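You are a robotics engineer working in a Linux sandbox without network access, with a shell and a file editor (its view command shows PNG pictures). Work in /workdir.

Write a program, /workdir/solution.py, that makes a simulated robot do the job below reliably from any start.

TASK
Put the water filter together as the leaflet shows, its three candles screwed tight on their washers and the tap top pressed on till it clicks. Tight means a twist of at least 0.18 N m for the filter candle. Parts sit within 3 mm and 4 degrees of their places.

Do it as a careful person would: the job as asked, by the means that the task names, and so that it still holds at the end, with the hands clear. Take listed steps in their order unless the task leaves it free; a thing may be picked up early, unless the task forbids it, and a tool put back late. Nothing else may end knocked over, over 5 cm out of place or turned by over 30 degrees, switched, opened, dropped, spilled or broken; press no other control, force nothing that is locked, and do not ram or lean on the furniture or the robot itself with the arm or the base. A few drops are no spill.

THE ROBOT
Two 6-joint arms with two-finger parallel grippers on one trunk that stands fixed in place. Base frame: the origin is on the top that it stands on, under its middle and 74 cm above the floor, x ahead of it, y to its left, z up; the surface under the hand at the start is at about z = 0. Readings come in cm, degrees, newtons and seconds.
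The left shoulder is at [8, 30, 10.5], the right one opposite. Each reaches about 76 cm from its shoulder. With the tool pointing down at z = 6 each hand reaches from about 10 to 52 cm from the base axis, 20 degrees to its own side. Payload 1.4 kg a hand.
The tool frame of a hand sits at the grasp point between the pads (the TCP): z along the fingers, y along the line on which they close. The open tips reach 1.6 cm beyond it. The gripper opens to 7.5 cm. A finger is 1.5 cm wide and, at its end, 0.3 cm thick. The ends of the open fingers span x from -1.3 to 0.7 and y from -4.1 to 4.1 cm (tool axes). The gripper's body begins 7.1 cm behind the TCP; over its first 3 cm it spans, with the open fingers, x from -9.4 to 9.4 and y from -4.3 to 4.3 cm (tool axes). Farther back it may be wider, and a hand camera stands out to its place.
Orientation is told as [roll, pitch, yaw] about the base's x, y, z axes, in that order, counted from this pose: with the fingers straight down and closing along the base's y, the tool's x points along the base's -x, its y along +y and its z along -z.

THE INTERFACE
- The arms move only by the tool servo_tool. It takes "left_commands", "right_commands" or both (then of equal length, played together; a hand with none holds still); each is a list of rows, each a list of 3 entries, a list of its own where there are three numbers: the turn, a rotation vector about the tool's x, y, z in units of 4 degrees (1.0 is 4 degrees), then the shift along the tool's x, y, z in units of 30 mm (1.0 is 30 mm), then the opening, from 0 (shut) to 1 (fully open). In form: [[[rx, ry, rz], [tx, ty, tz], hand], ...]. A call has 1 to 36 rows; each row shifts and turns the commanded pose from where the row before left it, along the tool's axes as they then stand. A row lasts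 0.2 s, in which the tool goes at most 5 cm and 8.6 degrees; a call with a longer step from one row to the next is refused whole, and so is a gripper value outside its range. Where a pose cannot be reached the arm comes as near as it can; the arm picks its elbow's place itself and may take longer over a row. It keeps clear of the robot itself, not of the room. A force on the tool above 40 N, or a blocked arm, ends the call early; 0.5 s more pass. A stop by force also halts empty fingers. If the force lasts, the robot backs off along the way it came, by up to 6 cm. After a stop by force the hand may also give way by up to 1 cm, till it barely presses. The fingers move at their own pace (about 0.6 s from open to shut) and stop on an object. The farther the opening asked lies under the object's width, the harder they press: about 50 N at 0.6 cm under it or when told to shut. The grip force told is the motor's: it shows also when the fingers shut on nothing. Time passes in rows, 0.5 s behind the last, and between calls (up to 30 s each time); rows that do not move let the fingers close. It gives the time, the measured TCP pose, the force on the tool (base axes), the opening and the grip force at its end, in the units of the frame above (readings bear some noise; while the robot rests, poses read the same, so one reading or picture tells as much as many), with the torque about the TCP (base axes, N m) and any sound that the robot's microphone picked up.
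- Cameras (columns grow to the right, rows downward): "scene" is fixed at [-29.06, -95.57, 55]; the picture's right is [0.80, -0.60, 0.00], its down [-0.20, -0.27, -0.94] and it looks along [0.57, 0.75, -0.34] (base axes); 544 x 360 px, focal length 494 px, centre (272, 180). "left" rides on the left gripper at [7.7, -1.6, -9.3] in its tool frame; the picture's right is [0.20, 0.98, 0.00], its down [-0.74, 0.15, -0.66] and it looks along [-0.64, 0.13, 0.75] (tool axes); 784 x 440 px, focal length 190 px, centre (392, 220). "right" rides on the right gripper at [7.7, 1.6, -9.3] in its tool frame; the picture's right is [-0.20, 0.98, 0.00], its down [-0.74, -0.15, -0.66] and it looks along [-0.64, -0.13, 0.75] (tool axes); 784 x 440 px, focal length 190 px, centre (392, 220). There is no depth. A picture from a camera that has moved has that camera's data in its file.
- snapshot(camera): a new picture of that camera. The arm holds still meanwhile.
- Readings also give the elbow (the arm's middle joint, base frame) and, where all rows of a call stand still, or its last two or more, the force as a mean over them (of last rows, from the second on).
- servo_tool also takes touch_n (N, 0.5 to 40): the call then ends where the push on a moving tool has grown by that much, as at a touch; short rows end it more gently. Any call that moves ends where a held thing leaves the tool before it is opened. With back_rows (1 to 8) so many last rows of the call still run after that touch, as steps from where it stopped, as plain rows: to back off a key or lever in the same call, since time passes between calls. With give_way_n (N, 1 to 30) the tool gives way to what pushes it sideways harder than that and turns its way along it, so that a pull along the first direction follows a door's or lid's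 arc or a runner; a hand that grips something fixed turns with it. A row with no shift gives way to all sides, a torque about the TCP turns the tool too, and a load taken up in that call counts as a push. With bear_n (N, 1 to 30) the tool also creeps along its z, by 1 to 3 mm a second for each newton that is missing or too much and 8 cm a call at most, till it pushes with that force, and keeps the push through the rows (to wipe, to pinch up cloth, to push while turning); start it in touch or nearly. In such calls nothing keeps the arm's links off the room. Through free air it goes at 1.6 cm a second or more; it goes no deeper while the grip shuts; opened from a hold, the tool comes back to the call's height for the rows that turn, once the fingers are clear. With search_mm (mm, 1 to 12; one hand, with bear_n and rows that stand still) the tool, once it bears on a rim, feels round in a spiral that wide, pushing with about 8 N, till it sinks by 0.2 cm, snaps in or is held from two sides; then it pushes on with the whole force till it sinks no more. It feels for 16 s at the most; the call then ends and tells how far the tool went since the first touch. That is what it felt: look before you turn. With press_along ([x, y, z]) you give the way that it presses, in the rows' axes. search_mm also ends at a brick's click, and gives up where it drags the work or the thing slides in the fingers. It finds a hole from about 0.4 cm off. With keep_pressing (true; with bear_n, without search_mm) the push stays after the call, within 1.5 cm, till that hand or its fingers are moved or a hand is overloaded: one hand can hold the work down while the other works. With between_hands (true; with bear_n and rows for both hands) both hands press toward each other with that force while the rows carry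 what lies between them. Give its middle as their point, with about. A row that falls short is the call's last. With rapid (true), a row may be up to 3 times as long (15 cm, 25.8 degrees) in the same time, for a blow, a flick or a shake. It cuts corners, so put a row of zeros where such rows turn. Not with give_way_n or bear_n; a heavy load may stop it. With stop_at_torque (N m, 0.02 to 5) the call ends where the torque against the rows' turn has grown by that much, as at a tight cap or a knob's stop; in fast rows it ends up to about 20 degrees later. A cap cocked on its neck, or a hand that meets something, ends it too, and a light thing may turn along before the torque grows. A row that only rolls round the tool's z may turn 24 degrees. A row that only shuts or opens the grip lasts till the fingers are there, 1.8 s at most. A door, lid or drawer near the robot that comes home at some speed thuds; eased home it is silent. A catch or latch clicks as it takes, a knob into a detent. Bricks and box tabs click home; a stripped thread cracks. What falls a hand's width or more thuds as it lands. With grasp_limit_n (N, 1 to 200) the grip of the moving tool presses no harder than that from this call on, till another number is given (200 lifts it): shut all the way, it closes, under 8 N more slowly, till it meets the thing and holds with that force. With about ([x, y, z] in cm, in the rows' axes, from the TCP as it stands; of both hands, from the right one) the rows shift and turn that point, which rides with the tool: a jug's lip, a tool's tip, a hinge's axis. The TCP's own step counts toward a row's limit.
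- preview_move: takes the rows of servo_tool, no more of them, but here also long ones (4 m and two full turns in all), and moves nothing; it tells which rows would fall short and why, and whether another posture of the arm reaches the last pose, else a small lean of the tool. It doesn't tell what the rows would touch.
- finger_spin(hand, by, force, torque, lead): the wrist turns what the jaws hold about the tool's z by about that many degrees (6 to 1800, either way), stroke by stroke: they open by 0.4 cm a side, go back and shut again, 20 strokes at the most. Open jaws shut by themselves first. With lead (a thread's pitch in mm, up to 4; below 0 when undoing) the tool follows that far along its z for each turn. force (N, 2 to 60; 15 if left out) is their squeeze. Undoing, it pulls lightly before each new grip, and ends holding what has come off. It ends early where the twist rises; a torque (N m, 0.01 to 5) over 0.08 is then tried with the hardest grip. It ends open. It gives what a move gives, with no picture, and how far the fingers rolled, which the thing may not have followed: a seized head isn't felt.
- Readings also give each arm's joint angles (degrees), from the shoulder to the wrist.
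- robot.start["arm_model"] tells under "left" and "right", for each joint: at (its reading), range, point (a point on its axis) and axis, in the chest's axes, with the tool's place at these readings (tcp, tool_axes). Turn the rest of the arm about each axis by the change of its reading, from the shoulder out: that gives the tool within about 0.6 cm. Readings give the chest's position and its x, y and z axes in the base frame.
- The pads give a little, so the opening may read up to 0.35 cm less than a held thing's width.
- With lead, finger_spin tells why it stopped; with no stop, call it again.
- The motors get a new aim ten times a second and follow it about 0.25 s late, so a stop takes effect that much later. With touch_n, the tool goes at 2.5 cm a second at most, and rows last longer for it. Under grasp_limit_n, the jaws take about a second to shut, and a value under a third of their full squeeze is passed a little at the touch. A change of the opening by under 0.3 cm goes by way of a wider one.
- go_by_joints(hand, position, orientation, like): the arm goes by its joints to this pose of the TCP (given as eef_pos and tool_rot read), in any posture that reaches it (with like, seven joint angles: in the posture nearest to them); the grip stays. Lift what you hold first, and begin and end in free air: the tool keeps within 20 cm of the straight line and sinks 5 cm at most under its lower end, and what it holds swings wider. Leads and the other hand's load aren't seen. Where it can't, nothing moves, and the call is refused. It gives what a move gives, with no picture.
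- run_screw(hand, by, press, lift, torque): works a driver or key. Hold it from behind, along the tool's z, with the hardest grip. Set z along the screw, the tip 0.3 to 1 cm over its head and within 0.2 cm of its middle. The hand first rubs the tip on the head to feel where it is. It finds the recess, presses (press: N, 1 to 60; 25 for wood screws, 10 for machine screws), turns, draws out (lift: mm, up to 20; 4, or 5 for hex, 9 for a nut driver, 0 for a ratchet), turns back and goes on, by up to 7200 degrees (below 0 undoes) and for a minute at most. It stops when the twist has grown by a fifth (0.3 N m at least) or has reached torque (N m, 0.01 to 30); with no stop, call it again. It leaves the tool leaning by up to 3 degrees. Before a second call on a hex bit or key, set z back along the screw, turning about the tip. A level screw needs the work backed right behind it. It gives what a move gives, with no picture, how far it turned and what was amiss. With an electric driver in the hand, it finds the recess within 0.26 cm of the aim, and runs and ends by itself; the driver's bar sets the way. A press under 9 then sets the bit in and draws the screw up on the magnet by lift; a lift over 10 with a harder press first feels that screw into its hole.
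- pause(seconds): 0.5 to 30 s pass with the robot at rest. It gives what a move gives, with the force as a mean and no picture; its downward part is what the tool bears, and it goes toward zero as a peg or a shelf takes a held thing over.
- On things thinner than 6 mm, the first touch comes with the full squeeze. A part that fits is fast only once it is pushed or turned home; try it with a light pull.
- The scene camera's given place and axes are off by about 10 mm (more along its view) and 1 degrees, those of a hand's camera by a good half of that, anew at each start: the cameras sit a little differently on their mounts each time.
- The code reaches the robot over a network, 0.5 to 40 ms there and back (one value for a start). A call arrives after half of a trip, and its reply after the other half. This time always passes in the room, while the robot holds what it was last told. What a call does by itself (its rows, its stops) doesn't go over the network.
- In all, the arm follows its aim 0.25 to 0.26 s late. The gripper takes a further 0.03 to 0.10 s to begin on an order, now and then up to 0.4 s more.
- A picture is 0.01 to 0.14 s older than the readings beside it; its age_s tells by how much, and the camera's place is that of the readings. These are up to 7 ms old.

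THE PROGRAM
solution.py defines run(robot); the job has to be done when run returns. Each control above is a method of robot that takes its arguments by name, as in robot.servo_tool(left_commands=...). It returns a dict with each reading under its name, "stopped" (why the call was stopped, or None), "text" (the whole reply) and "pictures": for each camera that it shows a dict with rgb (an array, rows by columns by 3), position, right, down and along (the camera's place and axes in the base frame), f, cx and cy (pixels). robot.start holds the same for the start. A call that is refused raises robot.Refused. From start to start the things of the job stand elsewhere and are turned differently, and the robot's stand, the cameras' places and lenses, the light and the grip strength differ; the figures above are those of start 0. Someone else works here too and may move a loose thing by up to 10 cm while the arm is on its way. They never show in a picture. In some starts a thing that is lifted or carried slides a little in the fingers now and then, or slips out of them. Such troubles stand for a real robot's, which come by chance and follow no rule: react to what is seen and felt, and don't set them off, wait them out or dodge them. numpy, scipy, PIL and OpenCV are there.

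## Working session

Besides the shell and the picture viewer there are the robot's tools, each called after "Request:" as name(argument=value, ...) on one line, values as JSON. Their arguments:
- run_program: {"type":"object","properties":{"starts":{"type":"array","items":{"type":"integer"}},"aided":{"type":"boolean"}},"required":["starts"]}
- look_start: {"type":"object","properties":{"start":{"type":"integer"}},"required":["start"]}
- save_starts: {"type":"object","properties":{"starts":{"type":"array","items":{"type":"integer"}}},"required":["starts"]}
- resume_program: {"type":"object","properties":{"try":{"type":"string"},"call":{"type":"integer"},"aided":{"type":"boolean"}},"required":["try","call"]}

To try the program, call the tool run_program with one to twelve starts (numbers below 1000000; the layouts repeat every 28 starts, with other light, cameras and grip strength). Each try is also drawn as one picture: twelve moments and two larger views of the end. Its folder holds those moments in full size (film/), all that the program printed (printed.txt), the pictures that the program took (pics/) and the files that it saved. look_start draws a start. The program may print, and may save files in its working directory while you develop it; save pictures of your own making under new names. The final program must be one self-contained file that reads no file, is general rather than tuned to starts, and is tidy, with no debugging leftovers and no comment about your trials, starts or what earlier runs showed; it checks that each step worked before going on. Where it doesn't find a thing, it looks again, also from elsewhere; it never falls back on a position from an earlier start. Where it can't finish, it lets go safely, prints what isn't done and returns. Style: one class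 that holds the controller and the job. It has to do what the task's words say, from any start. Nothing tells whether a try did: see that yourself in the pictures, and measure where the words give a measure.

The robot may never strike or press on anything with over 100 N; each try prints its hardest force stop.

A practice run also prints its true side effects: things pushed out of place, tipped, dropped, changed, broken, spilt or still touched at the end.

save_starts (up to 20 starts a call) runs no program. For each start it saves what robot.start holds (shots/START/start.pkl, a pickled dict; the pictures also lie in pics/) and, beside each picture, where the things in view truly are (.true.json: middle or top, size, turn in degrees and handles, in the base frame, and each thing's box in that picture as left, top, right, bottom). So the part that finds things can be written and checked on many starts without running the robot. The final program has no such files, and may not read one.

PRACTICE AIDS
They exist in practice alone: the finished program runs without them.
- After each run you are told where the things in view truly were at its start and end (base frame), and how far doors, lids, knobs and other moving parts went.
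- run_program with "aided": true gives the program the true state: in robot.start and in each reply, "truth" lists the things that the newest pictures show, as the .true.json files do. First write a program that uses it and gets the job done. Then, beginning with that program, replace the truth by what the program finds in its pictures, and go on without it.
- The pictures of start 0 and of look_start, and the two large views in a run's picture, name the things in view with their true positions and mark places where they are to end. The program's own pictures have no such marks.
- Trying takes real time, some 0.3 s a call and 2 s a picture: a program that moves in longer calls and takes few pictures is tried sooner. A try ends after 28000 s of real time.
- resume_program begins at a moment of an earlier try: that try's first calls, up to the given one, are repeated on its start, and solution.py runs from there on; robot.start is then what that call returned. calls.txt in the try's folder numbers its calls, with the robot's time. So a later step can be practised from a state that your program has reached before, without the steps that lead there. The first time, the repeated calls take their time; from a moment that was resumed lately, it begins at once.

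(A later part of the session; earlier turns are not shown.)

```bash
cd /workdir; cat src/c_* src/d_*
```

```text
# ---------------------------------------------------------------- pictures of the parts

FAR = 999


def tone(rgb):
    """Brightness and two hues on a log scale, so that the light cancels out of their differences."""
    log = np.log(rgb + 12.0)
    return np.stack([log.mean(-1) * 0.45, log[..., 2] - log[..., 0], (log[..., 0] - log[..., 1]) * 0.6], -1)


def project(view, points):
    return points[..., :2] / np.maximum(points[..., 2:], 1e-3) * view.focal + view.centre


def rays_through(view, camera, pixels):
    return unit(np.c_[(pixels - view.centre) / view.focal, np.ones(len(pixels))]) @ camera[:3, :3].T


def sample(image, pixels, border=cv2.BORDER_REPLICATE):
    pixels = np.clip(pixels, -9, 9999).astype("f4")
    return cv2.remap(image, pixels[..., 0], pixels[..., 1], cv2.INTER_LINEAR, borderMode=border)


def unhidden(view, pixels):
    """Which pixels lie in the picture and off the hand."""
    return sample(view.free, pixels[None], cv2.BORDER_CONSTANT)[0] > 0.5


def sharpness(way, height):
    """From 0 to 1: how well a camera at this height shows the table that far off."""
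    return np.clip((62 - np.hypot(way, height)) / 37, 0, 1) * np.clip(2.7 - way / height, 0, 1)


def band_normals(bands):
    along = unit(bands[:, 8:10] - bands[:, 6:8])
    return along[:, 1], -along[:, 0]


def band_hits(bands, eye, rays):
    """Both distances at which each ray meets each band, or infinity."""
    o = eye - bands[:, :3]
    oz, dz = (o * bands[:, 3:6]).sum(1), rays @ bands[:, 3:6].T
    A, B, C = 1 - dz * dz, rays @ o.T - dz * oz, (o * o).sum(1) - oz * oz
    nr, nz = band_normals(bands)
    e, g = nr * bands[:, 6] + nz * (bands[:, 7] - oz), nz * dz
    square = nr * nr * (B * B - A * C) + A * e * e + 2 * B * e * g + C * g * g
    root = abs(nr) * np.sqrt(np.maximum(square, 0))
    t = (np.array([-root, root]) - (nr * nr * B + e * g)) / (nr * nr * A - g * g + 1e-15)
    dr, dh = np.sqrt(np.maximum(A * t * t + 2 * B * t + C, 0)) - bands[:, 6], oz + t * dz - bands[:, 7]
    along, length = dh * nr - dr * nz, norm(bands[:, 8:10] - bands[:, 6:8], axis=1)
    hit = (square >= 0) & (t > 0) & (along >= 0) & (along <= length) & (abs(dr * nr + dh * nz) < 1e-3)
    return np.where(hit, t, np.inf)


def render(view, camera, scene, pixels):
    """At each pixel: the colour, the depth, the scene's nearest entry (-1: none) and the clear walls before it."""
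    eye, rays = camera[:3, 3], rays_through(view, camera, pixels)
    depth = -eye[2] / np.minimum(rays[:, 2], -1e-3)
    cells = (eye + depth[:, None] * rays)[None, :, 1::-1] - TABLE[0, 0, ::-1]
    arms = sample(view.arms, pixels[None].round())[0]
    paint = np.where((rays[:, 2] < -0.1) & (sample(view.table, cells)[0] > 0.5) & (arms == FAR), WOOD, WALL)
    depth, owner, panes = np.minimum(depth, arms), np.full(len(rays), -1), []
    for number, (kind, T) in enumerate(scene):
        centre, radius = bounding_ball(kind)
        way = apply(T, centre) - eye
        i = np.flatnonzero((way @ way - np.maximum(rays @ way, 0) ** 2) < radius ** 2)
        if not len(i):
            continue
        bands = SHAPES[kind]
        t, clear = band_hits(bands, apply(inv(T), eye), rays[i] @ T[:3, :3]), bands[:, 10] == CLEAR
        if clear.any():
            panes.append((number, i, t[:, :, clear]))
        t = np.where(clear, np.inf, t.min(0))
        nearer = t.min(1) < depth[i]
        i, t = i[nearer], t[nearer]
        depth[i], paint[i], owner[i] = t.min(1), bands[t.argmin(1), 10], number
    layers = np.zeros(len(rays))
    for number, i, t in panes:
        crossed = (t < depth[i, None]).sum((0, 2))
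        layers[i] += crossed
        owner[i[(crossed > 0) & (owner[i] < 0)]] = number
    through = TRANSMISSION ** layers[:, None]
    return through * COLOURS[paint] + (1 - through) * COLOURS[CLEAR], depth, owner, layers


def outline(bands, eye):
    """Points and tangents of the rims and sides that may show as edges from the eye."""
    nr, nz = band_normals(bands)
    joined = np.r_[False, abs(bands[:-1, [0, 1, 2, 8, 9]] - bands[1:, [0, 1, 2, 6, 7]]).sum(1) < 1e-9, False]
    points, tangents = [], []
    for i, band in enumerate(bands):
        origin, axis, (r0, z0, r1, z1) = band[:3], band[3:6], band[6:10]
        ez = (eye - origin) @ axis
        u = eye - origin - ez * axis
        er = norm(u) + 1e-9
        u = u / er
        v = axis[[1, 2, 0]] * u[[2, 0, 1]] - axis[[2, 0, 1]] * u[[1, 2, 0]]
        step, length = 0.02 * np.hypot(er, ez - z0), np.hypot(r1 - r0, z1 - z0)
        cosine = (nr[i] * r0 - nz[i] * (ez - z0)) / (nr[i] * er + 1e-12)
        if length > 0.4 and abs(cosine) < 1 and nr[i] > 0:
            count = int(min(max(length / step, 2), 14))
            s = (np.arange(count)[:, None] + 0.5) / count
            for side in (-1, 1):
                w = cosine * u + side * np.sqrt(1 - cosine ** 2) * v
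                points.append(origin + w * (r0 + s * (r1 - r0)) + axis * (z0 + s * (z1 - z0)))
                tangents.append(np.tile((w * (r1 - r0) + axis * (z1 - z0)) / length, (count, 1)))
        for r, z, shared in [(r0, z0, joined[i])] + [(r1, z1, False)] * (not joined[i + 1]):
            if r < 0.05:
                continue
            count = int(min(max(6.3 * r / step, 12), 64))
            a = (np.arange(count)[:, None] + 0.5) * 2 * np.pi / count
            if shared:
                this, last = (nr[k] * (er * np.cos(a[:, 0]) - r) + nz[k] * (ez - z) > 0 for k in (i, i - 1))
                a = a[(this != last) | (this & (bands[i - 1, 10] != band[10]))]
            points.append(origin + axis * z + r * (np.cos(a) * u + np.sin(a) * v))
            tangents.append(np.cos(a) * v - np.sin(a) * u)
    return np.vstack(points), np.vstack(tangents)


def expected_edges(view, camera, kind, T, others):
    """The part's visible edge points, with their normals and the jumps of tone across them."""
    eye, M = camera[:3, 3], inv(camera) @ T
    points, tangents = outline(SHAPES[kind], apply(inv(T), eye))
    seen = apply(M, points)
    keep = (seen[:, 2] > 2) & unhidden(view, project(view, seen))
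    if keep.sum() < 8:
        return None
    points, seen, pixels = points[keep], seen[keep], project(view, seen[keep])
    normals = unit(project(view, seen + 0.01 * tangents[keep] @ M[:3, :3].T) - pixels) @ [[0, 1], [-1, 0]]
    probes = pixels[:, None] + np.array([-1.5, -0.02, 0.02, 1.5])[:, None] * normals[:, None]
    colour, depth, _, layers = render(view, camera, [(kind, T)] + others, probes.reshape(-1, 2))
    tones = tone(colour).reshape(-1, 4, 3)
    before, size, after = norm(np.diff(tones, axis=1), axis=2).T
    layers, far = layers.reshape(-1, 4)[:, 1:3], norm(seen, axis=1) > 24
    keep = (size > 0.09) & (depth.reshape(-1, 4)[:, 1:3].max(1) > norm(seen, axis=1) - 0.1)
    beyond = (colour == COLOURS[WALL]).all(1).reshape(-1, 4)[:, 1:3]
    if kind == "tank":
        # From close by, its sides shine and show only against the table.
        keep &= far | (np.ptp(layers, axis=1) < 2) | ~beyond.any(1)
    else:
        # A clear wall bends the view of what is close behind it.
        keep &= (before + after < 0.4 * size) & (far | (layers.min(1) == 0))
    # Beyond the bare table there may be anything: a window, a leaflet, an arm. The picture tells what.
    beyond &= kind != "tank"
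    beside = sample(view.tone, pixels[:, None] + np.array([[-4], [4]]) * normals[:, None])
    beyond &= norm(beside - tones[:, 1:3], axis=2) > 0.1
    jumps = np.diff(np.where(beyond[..., None], beside, tones[:, 1:3]), axis=1)[:, 0]
    keep &= ~beyond.any(1) | (norm(jumps, axis=1) > 0.17)
    return Record(points=points[keep], normals=normals[keep], jumps=jumps[keep]) if keep.sum() >= 8 else None


def group_edges(view, camera, group, T, others):
    """Like expected_edges, for parts that sit together at these poses in the frame T."""
    scene, found = [(kind, T @ pose) for kind, pose in group], []
    for i, (_, pose) in enumerate(group):
        edges = expected_edges(view, camera, *scene[i], scene[:i] + scene[i + 1:] + others)
        found += [(apply(pose, edges.points), edges.normals, edges.jumps)] if edges else []
    return Record(**dict(zip(("points", "normals", "jumps"), map(np.vstack, zip(*found))))) if found else None


def pixel_motions(view, M, points):
    """Pixels of points in the frame M, and how they move with a small motion of that frame."""
    seen = apply(M, points)
    slopes = (M[:2, :3] - (seen[:, :2] / seen[:, 2:])[:, :, None] * M[2, :3]) * view.focal / seen[:, 2, None, None]
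    return project(view, seen), np.concatenate([slopes, np.cross(points[:, None], slopes)], -1)


def edge_strength(view, pixels, normals, jumps, half=1.2):
    """How much of each expected jump the picture shows at each of that edge's trial pixels."""
    step = sample(view.tone, pixels + half * normals[:, None]) - sample(view.tone, pixels - half * normals[:, None])
    size = norm(jumps, axis=1)[:, None]
    along = (step @ jumps[:, :, None])[..., 0] / size
    return (along - 0.35 * np.sqrt(np.maximum(np.einsum("ijk,ijk->ij", step, step) - along ** 2, 0))) / size


def edge_offsets(view, pixels, edges, reach):
    """How far along its normal each edge really lies, and whether it was found."""
    trials, normals = np.arange(-reach, reach + 0.1, 0.5), edges.normals[:, None]
    strength = edge_strength(view, pixels[:, None] + trials[:, None] * normals, edges.normals, edges.jumps)
    best = (strength * (1 - 0.4 * (trials / reach) ** 2)).argmax(1)
    found = (strength[np.arange(len(best)), best] > 0.2) & (best > 0) & (best < len(trials) - 1)
    offsets, window = trials[best], np.arange(-2, 2.1, 0.5)
    for _ in range(2):
        line = sample(view.rgb, pixels[:, None] + (offsets[:, None] + window)[..., None] * normals)
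        rise = (line[:, -2:] - line[:, :2]).sum(1)
        weights = np.maximum((np.diff(line, axis=1) * rise[:, None]).sum(-1), 0) ** 2 + 1e-6
        offsets = offsets + np.clip(weights @ (window[1:] - 0.25) / weights.sum(1), -0.7, 0.7)
    return offsets, found


def coarse_motion(view, M, edges, prior):
    """The small motion, out of those that the prior allows, that best lays the edges on the picture."""
    few = np.linspace(0, len(edges.points) - 1, min(len(edges.points), 64)).astype(int)
    pixels, motions = pixel_motions(view, M, edges.points[few])
    normals, root = edges.normals[few], np.linalg.cholesky(prior + 1e-12 * np.eye(6))
    _, sizes, ways = np.linalg.svd((normals[:, None] @ motions)[:, 0] @ root / np.sqrt(len(few)), full_matrices=False)
    step = 1.0
    while np.prod(2 * (3 * sizes // step) + 1) > 5000:
        step *= 1.15
    trials = grid(*[np.arange(-(3 * s // step), 3 * s // step + 1) * step / max(s, 1e-6) for s in sizes])
    trials = trials[norm(trials, axis=1) < 3.5]
    moves = trials @ ways @ root.T
    strength = edge_strength(view, pixels[:, None] + (motions @ moves.T).swapaxes(1, 2), normals,
                             edges.jumps[few], 1.2 * step)
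    return moves[(np.clip(strength, -0.1, 0.5).mean(0) - 0.004 * (trials ** 2).sum(1)).argmax()], step


def fit_edges(view, M, edges_at, prior):
    """Fits a model, expected at the pose M in the camera, to the picture.

    Gives its small motion, the information that the picture holds on that (matrix and
    vector), the number of edge points and the share of them that agree, and the same two
    for the marks: those points that show how the model is turned about its z.
    """
    edges = edges_at(np.eye(4))
    if edges is None:
        return None
    motion, step = coarse_motion(view, M, edges, prior)
    for reach in (1.5 + 1.5 * round(step), 3, 2):
        if reach > 2 and motion.any():
            edges = edges_at(as_pose(motion))
            if edges is None:
                return None
        pixels, motions = pixel_motions(view, M @ as_pose(motion), edges.points)
        rows = (edges.normals[:, None] @ motions)[:, 0]
        offsets, found = edge_offsets(view, pixels, edges, reach)
        wanted, blur = offsets + rows @ motion, np.hypot(0.55, 0.025 * norm(rows[:, :3], axis=1))
        for _ in range(4):
            weights = found / (1 + ((wanted - rows @ motion) * 3 / reach) ** 2) / blur ** 2
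            matrix, vector = rows.T @ (rows * weights[:, None]), rows.T @ (weights * wanted)
            motion = prior @ solve(np.eye(6) + matrix @ prior, vector)
    agree = found & (abs(wanted - rows @ motion) < 1.6 * blur)
    marks = abs(rows[:, 5]) > 1.5 * norm(rows[:, :3], axis=1)
    return Record(motion=motion, matrix=matrix, vector=vector, count=len(rows), marks=marks.sum(),
                  misfit=np.where(found, np.minimum(abs(wanted - rows @ motion), 2), 2).mean(),
                  share=agree.sum() / (len(rows) + found.sum()) * 2,
                  marks_share=agree[marks].sum() / (marks.sum() + found[marks].sum() + 1e-9) * 2)


def explains_better(loose, plain, held):
    """Whether a fit that allows for a mishap is so much better than the plain one that there has been one."""
    if held and loose.count > 0.8 * plain.count and loose.misfit < plain.misfit - 0.22:
        return True
    least = max(min(0.7 + 0.025 * held * loose.surprise, 0.92), plain.share + (-0.03 if plain.surprise > 12 else 0.15))
    return loose.count > 0.6 * plain.count and loose.share > least


def best_turn(view, camera, kind, T, others):
    """The turn about its axis with which a part's off-centre features match the picture best."""
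    support, fine = {0: 0}, np.arange(-5, 5.0)
    for yaw in range(0, PERIODS[kind], 10):
        M = inv(camera) @ T @ turn(2, yaw)
        edges = expected_edges(view, camera, kind, camera @ M, others)
        if edges:
            rows = (edges.normals[:, None] @ pixel_motions(view, M, edges.points)[1])[:, 0]
            marks = abs(rows[:, 5]) > 1.5 * norm(rows[:, :3], axis=1)
            if marks.any():
                pixels = project(view, apply(M @ turn(2, fine), edges.points[marks])).swapaxes(0, 1)
                strength = edge_strength(view, pixels, edges.normals[marks], edges.jumps[marks], 2)
                support.update(zip(yaw + fine, (np.clip(strength, -0.1, 0.5) - 0.12).sum(0)))
    return max(support, key=support.get)


def finger_edges(view, mount, gap):
    """The dark outline of the fingers, for the camera at this mount."""
    pieces = finger_pieces(gap)
    corners = project(view, apply(inv(mount), pieces)).astype("f4")
    hulls = [cv2.convexHull(c, returnPoints=False)[:, 0] for c in corners]
    points, normals = [], []
    for piece, corner, hull in zip(pieces, corners, hulls):
        for a, b in zip(hull, np.roll(hull, -1)):
            normal = unit((corner[b] - corner[a])[::-1] * [1, -1])
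            normal *= np.sign(normal @ (corner[a] - corner.mean(0)))
            count = int(norm(corner[b] - corner[a]) / 3) + 1
            for point in piece[a] + (np.arange(count)[:, None] + 0.5) / count * (piece[b] - piece[a]):
                outside = project(view, apply(inv(mount), point)) + normal
                if point[2] > -4.3 and outside[1] < view.centre[1] + 56 and all(
                        cv2.pointPolygonTest(c[h], tuple(outside), False) < 0 for c, h in zip(corners, hulls)):
                    points.append(point)
                    normals.append(normal)
    if len(points) < 8:
        return None
    return Record(points=np.array(points), normals=np.array(normals), jumps=np.tile([0.4, 0, 0], (len(points), 1)))


# ---------------------------------------------------------------- the job

class Setback(Exception):
    """A step did not work out; the graver that is, the less often it is tried again."""

    def __init__(self, message, gravity=1):
        super().__init__(message)
        self.gravity = gravity


STRAY = 13  # How far from where it was a lost part is first looked for.
ARM_ERRORS = 48
STATE_SIZE = 2 * (ARM_ERRORS + 6) + 6 * sum(COUNTS.values())


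class FilterAssembly:
    """Estimates the scene, moves the arms and does the steps of the leaflet."""

    def __init__(self, robot):
        self.robot, self.reply, self.heard = robot, robot.start, ""
        self.covariance = np.zeros((STATE_SIZE, STATE_SIZE))
        self.arms, self.parts, self.sightings, self.round = {}, [], [], 0
        for number, hand in enumerate(SIDES):
            at, picture = number * (ARM_ERRORS + 6), robot.start["pictures"][hand]
            read = self.read_pose(hand)
            lens = shift(*picture["position"])
            lens[:3, :3] = Rotation.from_matrix(np.c_[picture["right"], picture["down"], picture["along"]]).as_matrix()
            camera = Record(parent=hand, pose=inv(read) @ lens, at=at + ARM_ERRORS, found=False)
            self.arms[hand] = Record(at=at, errors=np.zeros(ARM_ERRORS), camera=camera, aim=read, trim=np.zeros(6),
                                     q=joint_angles(hand, read), slack=np.zeros(6), gap=FULL_GAP, held=None,
                                     hold=None, refused=np.zeros((0, 6)), stumbles=[], casts=np.ones((20, 3)))
            self.covariance[at:at + 36, at:at + 36] = np.diag(JOINT_ERRORS.ravel() ** 2)
            for block, prior in ((36, spread(0.4, 0.8)), (42, spread(0.3, 1.5)), (ARM_ERRORS, spread([0.4, 0.4, 0.7], 0.45))):
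                self.loosen(Record(at=at + block), prior)
        self.footprints, self.coverage = np.zeros(TABLE.shape[:2], bool), np.zeros(TABLE.shape[:2])
        self.table = (TABLE[..., 0] < 76).astype("f4")
        self.wall, self.clutter, self.room, self.sought, self.stray = None, None, None, [], FAR
        self.rng = np.random.default_rng(0)

    # ------------------------------------------------------------ the estimate

    def read_pose(self, hand):
        roll, pitch, yaw = self.reply[hand + "_tool_rot"]
        return shift(*self.reply[hand + "_eef_pos"]) @ turn(2, yaw) @ turn(1, pitch) @ turn(0, roll) @ DOWN

    def true_frames(self, hand, q, slack=0):
        """Where the joints and the tool really are when the joints read q."""
        errors = self.arms[hand].errors
        foot = shoulder(hand) @ as_pose(errors[36:42]) @ inv(shoulder(hand))
        frames = link_frames(hand, q + (joint_error_terms(hand, q, slack) * errors[:36].reshape(6, 6)).sum(-2))
        frames[6] = frames[6] @ as_pose(errors[42:])
        return [foot @ T for T in frames]

    def joints_for(self, hand, T):
        """The joint readings at which the tool really is at T."""
        read = T
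        for _ in range(2):
            q = joint_angles(hand, read)
            read = link_frames(hand, q)[6] @ inv(self.true_frames(hand, q)[6]) @ T
        return joint_angles(hand, read)

    def locate(self, node):
        """Pose of a hand, camera or part (None: the room), and its small motion by the state's errors."""
        if node is None:
            return np.eye(4), np.zeros((6, STATE_SIZE))
        if not isinstance(node, str):
            T, J = self.locate(node.parent)
            T = T @ node.pose
            J[:, node.at:node.at + 6] += adjoint(T)
            return T, J
        arm, J = self.arms[node], np.zeros((6, STATE_SIZE))
        frames = self.true_frames(node, arm.q, arm.slack)
        by_joints = joint_twists(frames).T[:, None] * joint_error_terms(node, arm.q, arm.slack)
        J[:, arm.at:arm.at + ARM_ERRORS] = np.c_[by_joints.reshape(6, 36), adjoint(shoulder(node)), adjoint(frames[6])]
        return frames[6], J

    def pose(self, node):
        return self.locate(node)[0]

    def relative(self, node, origin):
        """Like locate, but seen from another node, with the small motion in the node's own frame."""
        (T, J), (T0, J0) = self.locate(node), self.locate(origin)
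        return inv(T0) @ T, adjoint(inv(T)) @ (J - J0)

    def learn(self, J, matrix, vector):
        """Kalman update with information on the small motion J @ errors."""
        PJ = self.covariance @ J.T
        gain = PJ @ inv(np.eye(len(J)) + matrix @ J @ PJ)
        step = gain @ vector
        self.covariance -= gain @ matrix @ PJ.T
        self.covariance = (self.covariance + self.covariance.T) / 2
        for arm in self.arms.values():
            arm.errors += step[arm.at:arm.at + ARM_ERRORS]
        for node in self.parts + [arm.camera for arm in self.arms.values()]:
            node.pose = node.pose @ as_pose(step[node.at:node.at + 6])

    def loosen(self, node, covariance):
        self.covariance[node.at:node.at + 6, node.at:node.at + 6] += covariance

    def put(self, part, parent, pose, covariance):
        """Forgets what was known of a part's pose and starts from this one."""
        part.parent, part.pose, part.missed = parent, pose, 0
        self.covariance[part.at:part.at + 6], self.covariance[:, part.at:part.at + 6] = 0, 0
        self.loosen(part, covariance)

    def attach(self, part, parent):
        """From now on the part moves with this parent."""
        part.pose, J = self.relative(part, parent)
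        A = np.eye(STATE_SIZE)
        A[part.at:part.at + 6] = J
        part.parent, self.covariance = parent, A @ self.covariance @ A.T

    def take_reading(self, reply, hand, path):
        """Follows an arm that was led along these joint angles and has come to rest."""
        self.reply, self.heard, arm = reply, self.heard + (reply.get("heard") or ""), self.arms[hand]
        q = joint_angles(hand, self.read_pose(hand))
        if abs(q - arm.q).max() > 0.15 or len(path) > 2:
            for change in np.diff([arm.q, *path[:-2], q], axis=0):
                arm.slack = np.clip(arm.slack + change / 0.3, -1, 1)
            kept, drift = 0.9 * np.exp(-abs(q - arm.q).max() / 25), slice(arm.at + 30, arm.at + 36)
            arm.errors[30:36] *= kept
            self.covariance[drift] *= kept
            self.covariance[:, drift] *= kept
            self.covariance[drift, drift] += (1 - kept ** 2) * np.diag(JOINT_DRIFT ** 2)
        arm.q = q

    def all_of(self, kind):
        return [part for part in self.parts if part.kind == kind]
```

```bash
cd /workdir; cat src/e_*
```

```text
    # ------------------------------------------------------------ seeing

    def make_view(self, hand, picture):
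        """Prepares a picture, with its exposure evened out, and its colour cast as far as the table top tells it."""
        view = Record(hand=hand, rgb=picture["rgb"].astype("f4"), focal=picture["f"], table=self.table,
                      centre=np.array([picture["cx"], picture["cy"]]) - 0.5)
        self.mask_robot(view)
        arm, pixels = self.arms[hand], grid(*[np.arange(9.0, n, 22) for n in view.free.shape[::-1]])
        camera, pixels = self.pose(arm.camera), pixels[unhidden(view, pixels)]
        expected, depth, _, _ = render(view, camera, self.scene(), pixels)
        seen, near = sample(view.rgb, pixels[None])[0] + 1, (expected != COLOURS[WALL]).any(1)
        gains, points = expected.sum(1) / seen.sum(1), camera[:3, 3] + depth[:, None] * rays_through(view, camera, pixels)
        mid_table = (expected == COLOURS[WOOD]).all(1) & (abs(points[:, :2] - [30, 0]) < [20, 40]).all(1)
        casts = (expected / seen / gains[:, None])[mid_table]
        arm.casts = np.vstack([arm.casts, casts[abs(casts - 1).max(1) < 0.16]])[:5000]
        view.rgb *= np.median(arm.casts, 0) * np.clip(np.nanmedian(gains[near] if near.sum() > 60 else gains), 0.75, 2)
        view.tone = cv2.GaussianBlur(tone(view.rgb).astype("f4"), (0, 0), 0.6)
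        return view

    def mask_robot(self, view):
        """Marks the pixels that this hand leaves free, and how far off an arm may show in them."""
        mount, mask = self.arms[view.hand].camera.pose, np.zeros(view.rgb.shape[:2], "u1")
        body = grid([-8, 1], [-4.5, 4.5], [-6.2, -12])
        roots = [np.vstack([piece, piece[4:] * [1, 1, 0] - [0, 0, 7]])
                 for piece in finger_pieces(self.reply[view.hand + "_finger_gap"])[1::2]]
        for piece in [body, *roots, *finger_pieces(self.reply[view.hand + "_finger_gap"])]:
            corners = project(view, apply(inv(mount), piece))
            cv2.fillConvexPoly(mask, cv2.convexHull(corners.round().astype("i4")), 1)
        view.free = cv2.erode(1 - mask, np.ones((7, 7), "u1"), borderValue=0).astype("f4")
        self.arms[view.hand].sight = Record(focal=view.focal, centre=view.centre, free=view.free)
        spheres = np.vstack([POLE_SPHERES] + [self.arm_spheres(hand, arm.q, hand != view.hand)
                                              for hand, arm in self.arms.items()])
        rays = rays_through(view, np.eye(4), grid(*map(np.arange, np.array(mask.shape[::-1]) // 4)) * 4 + 1.5)
        centres = apply(inv(self.pose(self.arms[view.hand].camera)), spheres[:, :3])
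        outside = (centres ** 2).sum(1) - (spheres[:, 3] + 1) ** 2
        along, outside = rays @ centres[outside > 0].T, outside[outside > 0]
        depth = np.where(along > np.sqrt(outside), along - np.sqrt(abs(along ** 2 - outside)), FAR).min(1)
        view.arms = depth.reshape(mask.shape[1] // 4, -1).T.repeat(4, 0).repeat(4, 1).astype("f4")

    def scene(self, *without):
        return [(part.kind, self.pose(part)) for part in self.parts if part not in without]

    def find_mount(self, view):
        """Finds where the camera sits on the hand, from the outline of the fingers; at first, from many guesses."""
        camera, gap = self.arms[view.hand].camera, self.reply[view.hand + "_finger_gap"]
        M, J = self.relative(view.hand, camera)

        def fit_from(guess):
            start = M @ shift(*guess)
            return fit_edges(view, start, lambda D: finger_edges(view, inv(start @ D), gap), J @ self.covariance @ J.T)
        guesses = grid(*[[0] if camera.found else [-1, 0, 1]] * 3)
        fit, guess = min(zip(map(fit_from, guesses), guesses), key=lambda tried: tried[0].misfit if tried[0] else 9)
        self.note("mount", view.hand, fit, guess)
        if fit and fit.share > 0.72:
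            soften, camera.found = inv(np.eye(6) + fit.matrix @ spread(0.02, 0.2)), True
            self.learn(J, soften @ fit.matrix, soften @ (fit.vector + fit.matrix[:, :3] @ guess))
            self.mask_robot(view)

    def fit_part(self, view, part, doubt=0, riders=()):
        """Fits a part, with any that ride on it, where the estimate expects it, give or take the doubt.

        Gives None if too little of it is in view.
        """
        camera = self.arms[view.hand].camera
        (M, J), C, others = self.relative(part, camera), self.pose(camera), self.scene(part, *riders)
        group = [(member.kind, inv(self.pose(part)) @ self.pose(member)) for member in (part, *riders)]
        centre, radius = bounding_ball(part.kind)
        way = apply(inv(M), np.zeros(3)) - centre
        if apply(M, centre)[2] < 0.2 * norm(way) - radius or norm(way) > 50 + 6 * radius:
            return None
        blur = (0.012 + 0.0008 * norm(way)) * (1.5 if part.kind == "tank" else 1)
        noise = spread(blur, blur / radius / DEG)
        noise[:3, :3] += np.outer(way, way) * (blur / SOLIDS[part.kind][0, 3]) ** 2
        noise = adjoint(shift(*centre)) @ noise @ adjoint(shift(*centre)).T
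        prior = J @ self.covariance @ J.T + noise + doubt
        fit = fit_edges(view, M, lambda D: group_edges(view, C, group, C @ M @ D, others), prior)
        if fit:
            soften = inv(np.eye(6) + fit.matrix @ noise)
            fit.J, fit.matrix, fit.vector = J, soften @ fit.matrix, soften @ fit.vector
            fit.pose, fit.surprise = C @ M @ as_pose(fit.motion), fit.motion @ solve(prior, fit.motion)
            fit.colours = self.colour_share(view, C, part.kind, fit.pose, others)
            fit.askew = part.kind in PERIODS and fit.marks >= 10 and fit.marks_share < 0.45
            fit.good = fit.share > 0.6 and fit.colours > 0.6 and fit.surprise < 30 and not fit.askew
            fit.absent = fit.share < (0.3 if part.parent or part.kind == "base" else 0.45) or fit.colours < 0.45
        return fit

    def colour_share(self, view, camera, kind, T, others):
        """The share of a part's pixels that have the hue that they should."""
        centre, radius = bounding_ball(kind)
        around = grid(*[np.linspace(-radius, radius, 20)] * 2, [0])
        pixels = project(view, apply(inv(camera) @ T, centre) + around)
        pixels = pixels[unhidden(view, pixels)]
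        if len(pixels):
            colour, _, owner, _ = render(view, camera, [(kind, T)] + others, pixels)
            own = (owner == 0) & np.isfinite(colour[:, 0])
            if own.any():
                off = sample(view.tone, pixels[None, own])[0] - tone(colour[own])
                off[:, 0] *= np.where(off[:, 0] < 0, 0.5, 0.7)
                return (norm(off, axis=1) < 0.3 + 0.3 * abs(tone(colour[own])[:, 1])).mean()
        return 1.0

    def mishap(self, part):
        """How far a part may have slid in the fingers, been nudged on the table or missed its seat."""
        if isinstance(part.parent, str):
            pinch, by_wall = adjoint(inv(part.pose) @ PINCH), HOLDS[part.kind].radius > 0
            slide = 0.12 if by_wall else 0.5
            return pinch @ spread([slide, 0.05, slide], [1.5, 6, 1.5]) @ pinch.T + by_wall * spread([0, 0, 0.5], 0)
        return spread(0.6, [10, 10, 5]) if part.parent else on_level(part.kind, part.pose, 0.7, 5)

    def follow_part(self, view, part):
        """Brings a part up to date, allowing for a mishap if that explains the picture better."""
        fit = self.fit_part(view, part)
        near = norm(self.pose(part)[:3, 3] - self.pose(view.hand)[:3, 3]) < 16 + SOLIDS[part.kind][0, 3]
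        held = isinstance(part.parent, str)
        if fit and near and not part.seat and (not fit.good or fit.surprise > 12 or held and fit.share < 0.8):
            other = self.fit_part(view, part, self.mishap(part))
            if other and other.good and explains_better(other, fit, held):
                self.note("mishap", part, fit, other)
                self.loosen(part, self.mishap(part))
                fit, part.upset = other, part.upset or not part.parent
        if fit and fit.good:
            self.learn(fit.J, fit.matrix, fit.vector)
        return fit

    def follow_stack(self, view, base):
        """Looks for all that has been put together, as one, round where it was."""
        for shifts, degrees in ((1, 5), (2, 8), (4, 12)):
            doubt = on_level("base", base.pose, shifts, degrees)
            fit = self.fit_part(view, base, doubt, [part for part in self.parts if part.seat])
            self.note("try", view, base, shifts, fit)
            if fit and fit.good and fit.count > 100 and fit.share > 0.68:
                self.loosen(base, doubt)
                self.learn(fit.J, fit.matrix, fit.vector)
                base.missed = 0
                return

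    def whole(self, part):
        """What has been put together counts as the base."""
        return self.all_of("base")[0] if part.seat else part

    def look(self, hand, picture=None):
        """Takes a picture and brings the parts in it up to date; view.fits tells how each fitted."""
        view = self.make_view(hand, picture or self.robot.snapshot(camera=hand)["pictures"][hand])
        if not self.arms[hand].held and (len(self.sightings) < 12 or not self.arms[hand].camera.found):
            self.find_mount(view)
        order = sorted(self.parts, key=lambda p: -SOLIDS[p.kind][0, 3] + 5 * (p.kind == "tank"))
        view.fits = {part.at: self.follow_part(view, part) for part in order}
        for part in self.parts:
            fits = [view.fits[p.at] for p in self.parts if self.whole(p) is part and view.fits[p.at]]
            total, good = sum(fit.count for fit in fits), sum(fit.count for fit in fits if fit.good)
            if good > (0.5 if part.missed else 0.2) * total:
                part.missed = 0
            elif sum(fit.count for fit in fits if fit.absent or fit.askew) > max(0.7 * total, 3 * SOLIDS[part.kind][0, 3]):
                part.missed, part.upset = part.missed + 1, True
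        for base in self.lost("base") if any(part.seat for part in self.parts) else []:
            self.follow_stack(view, base)
        if len(self.parts) < sum(COUNTS.values()) or any(part.missed and not part.parent for part in self.parts):
            self.detect(view)
        self.note("look", hand, view)
        return view

    def colour_masks(self, view):
        """Pictures of where each colour shows, off the robot and the known parts."""
        bright, blue, red = np.moveaxis(view.tone, -1, 0)
        wood = (blue < -0.2) & (blue > -0.75) & (red > 0.045) & (red < 0.25)
        level, warmth = (np.median(bright[wood]), np.percentile(red[wood], 70)) if wood.any() else (2.0, 0.14)
        masks = {"wood": wood, "surely wood": wood & (red > 0.62 * warmth),
                 "red": (red > 0.35) & (blue + 1.9 * red > -0.15), "blue": blue > 0.5,
                 "black": (bright < level - 0.13) & (abs(blue - 0.05) < 0.25),
                 "white": (bright > level + 0.06) & (abs(blue) < 0.2) & (red < 0.045),
                 "cream": (bright > level - 0.02) & (blue > -0.36) & (blue < 0.05) & (red < 0.55 * warmth),
                 "pale": (bright > level + 0.1) & (blue > -0.2) & (blue < 0.55),
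                 "tinted": (blue > -0.1) & (blue < 0.5) & (abs(bright - level) < 0.18)}
        known, to_camera = np.zeros(wood.shape, "u1"), inv(self.pose(self.arms[view.hand].camera))
        circle = turn(2, np.arange(0, 360, 20))[:, :3, 0]
        for part in self.parts:
            for x, y, _, radius, *heights in SOLIDS[part.kind] if not self.whole(part).missed else []:
                seen = apply(to_camera @ self.pose(part), np.vstack([circle * radius + [x, y, z] for z in heights]))
                if seen[:, 2].min() > 0.5:
                    cv2.fillConvexPoly(known, cv2.convexHull(project(view, seen).round().astype("i4")), 1)
        masks["open"] = (view.free > 0) & (view.arms == FAR) & (known == 0)
        return {name: (mask & masks["open"]).astype("f4") for name, mask in masks.items()}

    def from_above(self, view, camera, image, cells, height):
        seen = apply(inv(camera), np.dstack([cells, np.full(cells.shape[:2], height)]))
        return sample(image, project(view, seen), cv2.BORDER_CONSTANT)

    def likely_places(self, view, masks, mark):
        """Places on the table where the picture shows something like this mark."""
        colour, height, inner, outer = mark
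        step, camera = np.clip(outer / 4, 0.3, 1), self.pose(self.arms[view.hand].camera)
        xs, ys = np.arange(-3, 74, step), np.arange(-55, 85, step)
        cells = grid(xs, ys).reshape(len(xs), len(ys), 2)
        radii = np.hypot(*np.meshgrid(*[np.arange(-7 - outer // step, 8 + outer // step) * step] * 2))
        ring, around = (radii >= inner) & (radii <= outer), (radii > 1.3 * outer) & (radii < 1.3 * outer + 3 * step)
        kernel = ring / ring.sum() - 0.8 * around / around.sum()
        score = cv2.filter2D(self.from_above(view, camera, masks[colour], cells, height), -1, kernel)
        score[norm(cells - camera[:2, 3], axis=-1) > min(2.5 * (camera[2, 3] - height), 35 + 4 * outer)] = 0
        if outer < 3:
            # The drawings on the leaflet look like small parts.
            score *= sample(view.table, cells[..., ::-1] - TABLE[0, 0, ::-1]) > 0
        for _ in range(5 if outer < 3 else 3):
            best = np.unravel_index(score.argmax(), score.shape)
            if score[best] < 0.3:
                return
            yield cells[best]
            score[norm(cells - cells[best], axis=-1) < max(1.2 * outer, 3)] = 0

    def try_rest(self, view, part, centre, rest, shifts, degrees=6):
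        """Fits a part that rests like this on the table, where its middle shows in line with the centre."""
        way = centre - self.pose(self.arms[view.hand].camera)[:3, 3]
        place = centre + way * (middle(part.kind, rest)[2] - centre[2]) * way[2] / (way[2] ** 2 + 9)
        T = shift(*(place - middle(part.kind, rest))[:2], 0) @ rest
        self.put(part, None, T, on_level(part.kind, T, shifts, degrees * lies(T) + 2 * (degrees > 0)))
        return self.fit_part(view, part)

    def try_place(self, view, part, place, fallen):
        """Fits a part that may stand about here, turned any way, or rest in any way if it may have fallen."""
        slack = 0.3 + 0.15 * MARKS[part.kind][3] * (2 if part.kind == "tank" else 1) + 0.2 * fallen
        centre = np.r_[place, (FALLEN_MARKS if fallen else MARKS)[part.kind][1]]
        if fallen:
            fits = [(self.try_rest(view, part, centre, rest, slack), rest) for rest in rests(part.kind)]
        else:
            fits = [(self.try_rest(view, part, np.r_[place, bounding_ball(part.kind)[0][2]], np.eye(4), slack, 0), np.eye(4))]
        fit, rest = max(fits, key=lambda tried: tried[0].colours - tried[0].misfit + 0.1 * np.log(tried[0].count)
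                        + 0.05 * stands(tried[1]) if tried[0] else -9)
        if not fit or fit.share < 0.4:
            return None
        if part.kind in PERIODS:
            camera = self.pose(self.arms[view.hand].camera)
            rest = turn(2, heading(fit.pose[:2, 0]) + best_turn(view, camera, part.kind, fit.pose, self.scene(part)))
        fit = self.try_rest(view, part, middle(part.kind, fit.pose), rest, 0.5)
        if not fit or part.kind in PERIODS and (fit.marks < 14 or fit.marks_share < 0.62):
            return None
        return fit

    def adopt(self, part, fit):
        """Takes the pose of a part on the table from this fit alone."""
        self.loosen(part, on_level(part.kind, part.pose, 20, 20 * lies(part.pose)))
        self.learn(fit.J, fit.matrix, fit.vector)

    def lost(self, kind):
        return [part for part in self.all_of(kind) if part.missed and not part.parent]

    def detect(self, view):
        """Searches a picture for the parts that are not known, or not where they were."""
        masks = self.colour_masks(view)
        for kind, mark in [*MARKS.items(), *FALLEN_MARKS.items()]:
            fallen = mark is not MARKS[kind]
            for place in self.likely_places(view, masks, mark) if not fallen or self.round else []:
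                lost = self.lost(kind)
                if len(self.all_of(kind)) == COUNTS[kind] and not lost:
                    break
                if any(norm(place - ring[:2]) < ring[3] + SOLIDS[kind][0, 3] - 0.5
                       for p in self.parts if not p.parent and p not in lost for ring in solids(p.kind, p.pose)[:2]):
                    continue
                near = min(lost, key=lambda p: norm(p.pose[:2, 3] - place), default=None)
                if near and norm(near.pose[:2, 3] - place) > self.stray:
                    near = None
                if not near and len(self.all_of(kind)) == COUNTS[kind]:
                    continue
                free = set(range(2 * (ARM_ERRORS + 6), STATE_SIZE, 6)) - {p.at for p in self.parts}
                part = near or Record(kind=kind, at=min(free), seat=None, upset=self.round > 0, fell=False, tight=False)
                before = dict(vars(part)), self.covariance.copy()
                fit = self.try_place(view, part, place, fallen)
                self.note("try", view, part, place, fit)
                if fit and fit.good and min(fit.share, fit.colours) > 0.7 and fit.count > 9 + 0.7 * MARKS[kind][3] ** 2:
                    self.parts += [] if near else [part]
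                    self.adopt(part, fit)
                    view.fits[part.at] = fit
                    masks = self.colour_masks(view)
                else:
                    vars(part).update(before[0])
                    self.covariance = before[1]

    def note(self, *what):
        pass

    def scan(self, hand, picture=None):
        """Looks, and keeps what the picture tells of the room."""
        view, arm = self.look(hand, picture), self.arms[hand]
        masks, camera = self.colour_masks(view), self.pose(arm.camera)
        self.sightings.append(Record(hand=hand, q=arm.q, round=self.round, focal=view.focal, centre=view.centre,
                                     wood=masks["wood"], surely=masks["surely wood"], open=masks["open"]))
        shown = self.from_above(view, camera, masks["open"], TABLE, 0) > 0.9
        shown = shown * sharpness(norm(TABLE - camera[:2, 3], axis=-1), camera[2, 3])
        self.coverage = np.maximum(self.coverage, shown)
        if not self.round:
            self.map_room()
        return view

    def map_room(self, exploring=True):
        """Finds the side wall, and the heights of whatever else hides the table top."""
        levels = [0, 3, 6, 10, 15, 20]
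        bare, shown, votes = np.zeros((len(levels), *TABLE.shape[:2]), bool), 0, 0
        for view in self.sightings:
            camera = self.true_frames(view.hand, view.q)[6] @ self.arms[view.hand].camera.pose
            near = norm(TABLE - camera[:2, 3], axis=-1) < 3 * camera[2, 3]
            shown = shown + (near & (self.from_above(view, camera, view.open, TABLE, 0) > 0.9))
            votes = votes + near * self.from_above(view, camera, view.surely - 0.5 * view.open, TABLE, 0)
            for i, level in enumerate(levels):
                bare[i] |= near & (self.from_above(view, camera, view.wood, TABLE, level) > 0.9)
        for part in self.parts:
            for x, y, _, radius, *_ in solids(part.kind, part.pose)[:3] if part.parent is None else []:
                self.footprints |= norm(TABLE - (x, y), axis=-1) < radius + 2.5
        bare[0] = cv2.morphologyEx(bare[0].astype("u1"), cv2.MORPH_OPEN, np.ones((2, 2), "u1"))
        beside = TABLE[0, :, 1] >= 40
        self.wall = 40 + votes[15:75, beside].sum(0).cumsum().argmax()
        unknown = ~bare[0] & ~self.footprints & (TABLE[..., 0] > 15) & (TABLE[..., 1] < self.wall - 2)
        hidden = cv2.morphologyEx((unknown & (shown > 0)).astype("u1"), cv2.MORPH_OPEN, np.ones((5, 5), "u1")) > 0
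        # What cannot be seen over, like the leaflet, is taken to lean back from its foot.
        slope = np.zeros(hidden.shape)
        for i in range(1, len(slope)):
            slope[i] = (slope[i - 1] + 1.55) * hidden[i]
        if exploring:
            slope[cv2.morphologyEx(unknown.astype("u1"), cv2.MORPH_OPEN, np.ones((9, 9), "u1")) > 0] = 18
        self.clutter = np.minimum(slope, np.where(bare.any(0), np.take(levels, bare.argmax(0)), 30))
        self.room = None
```

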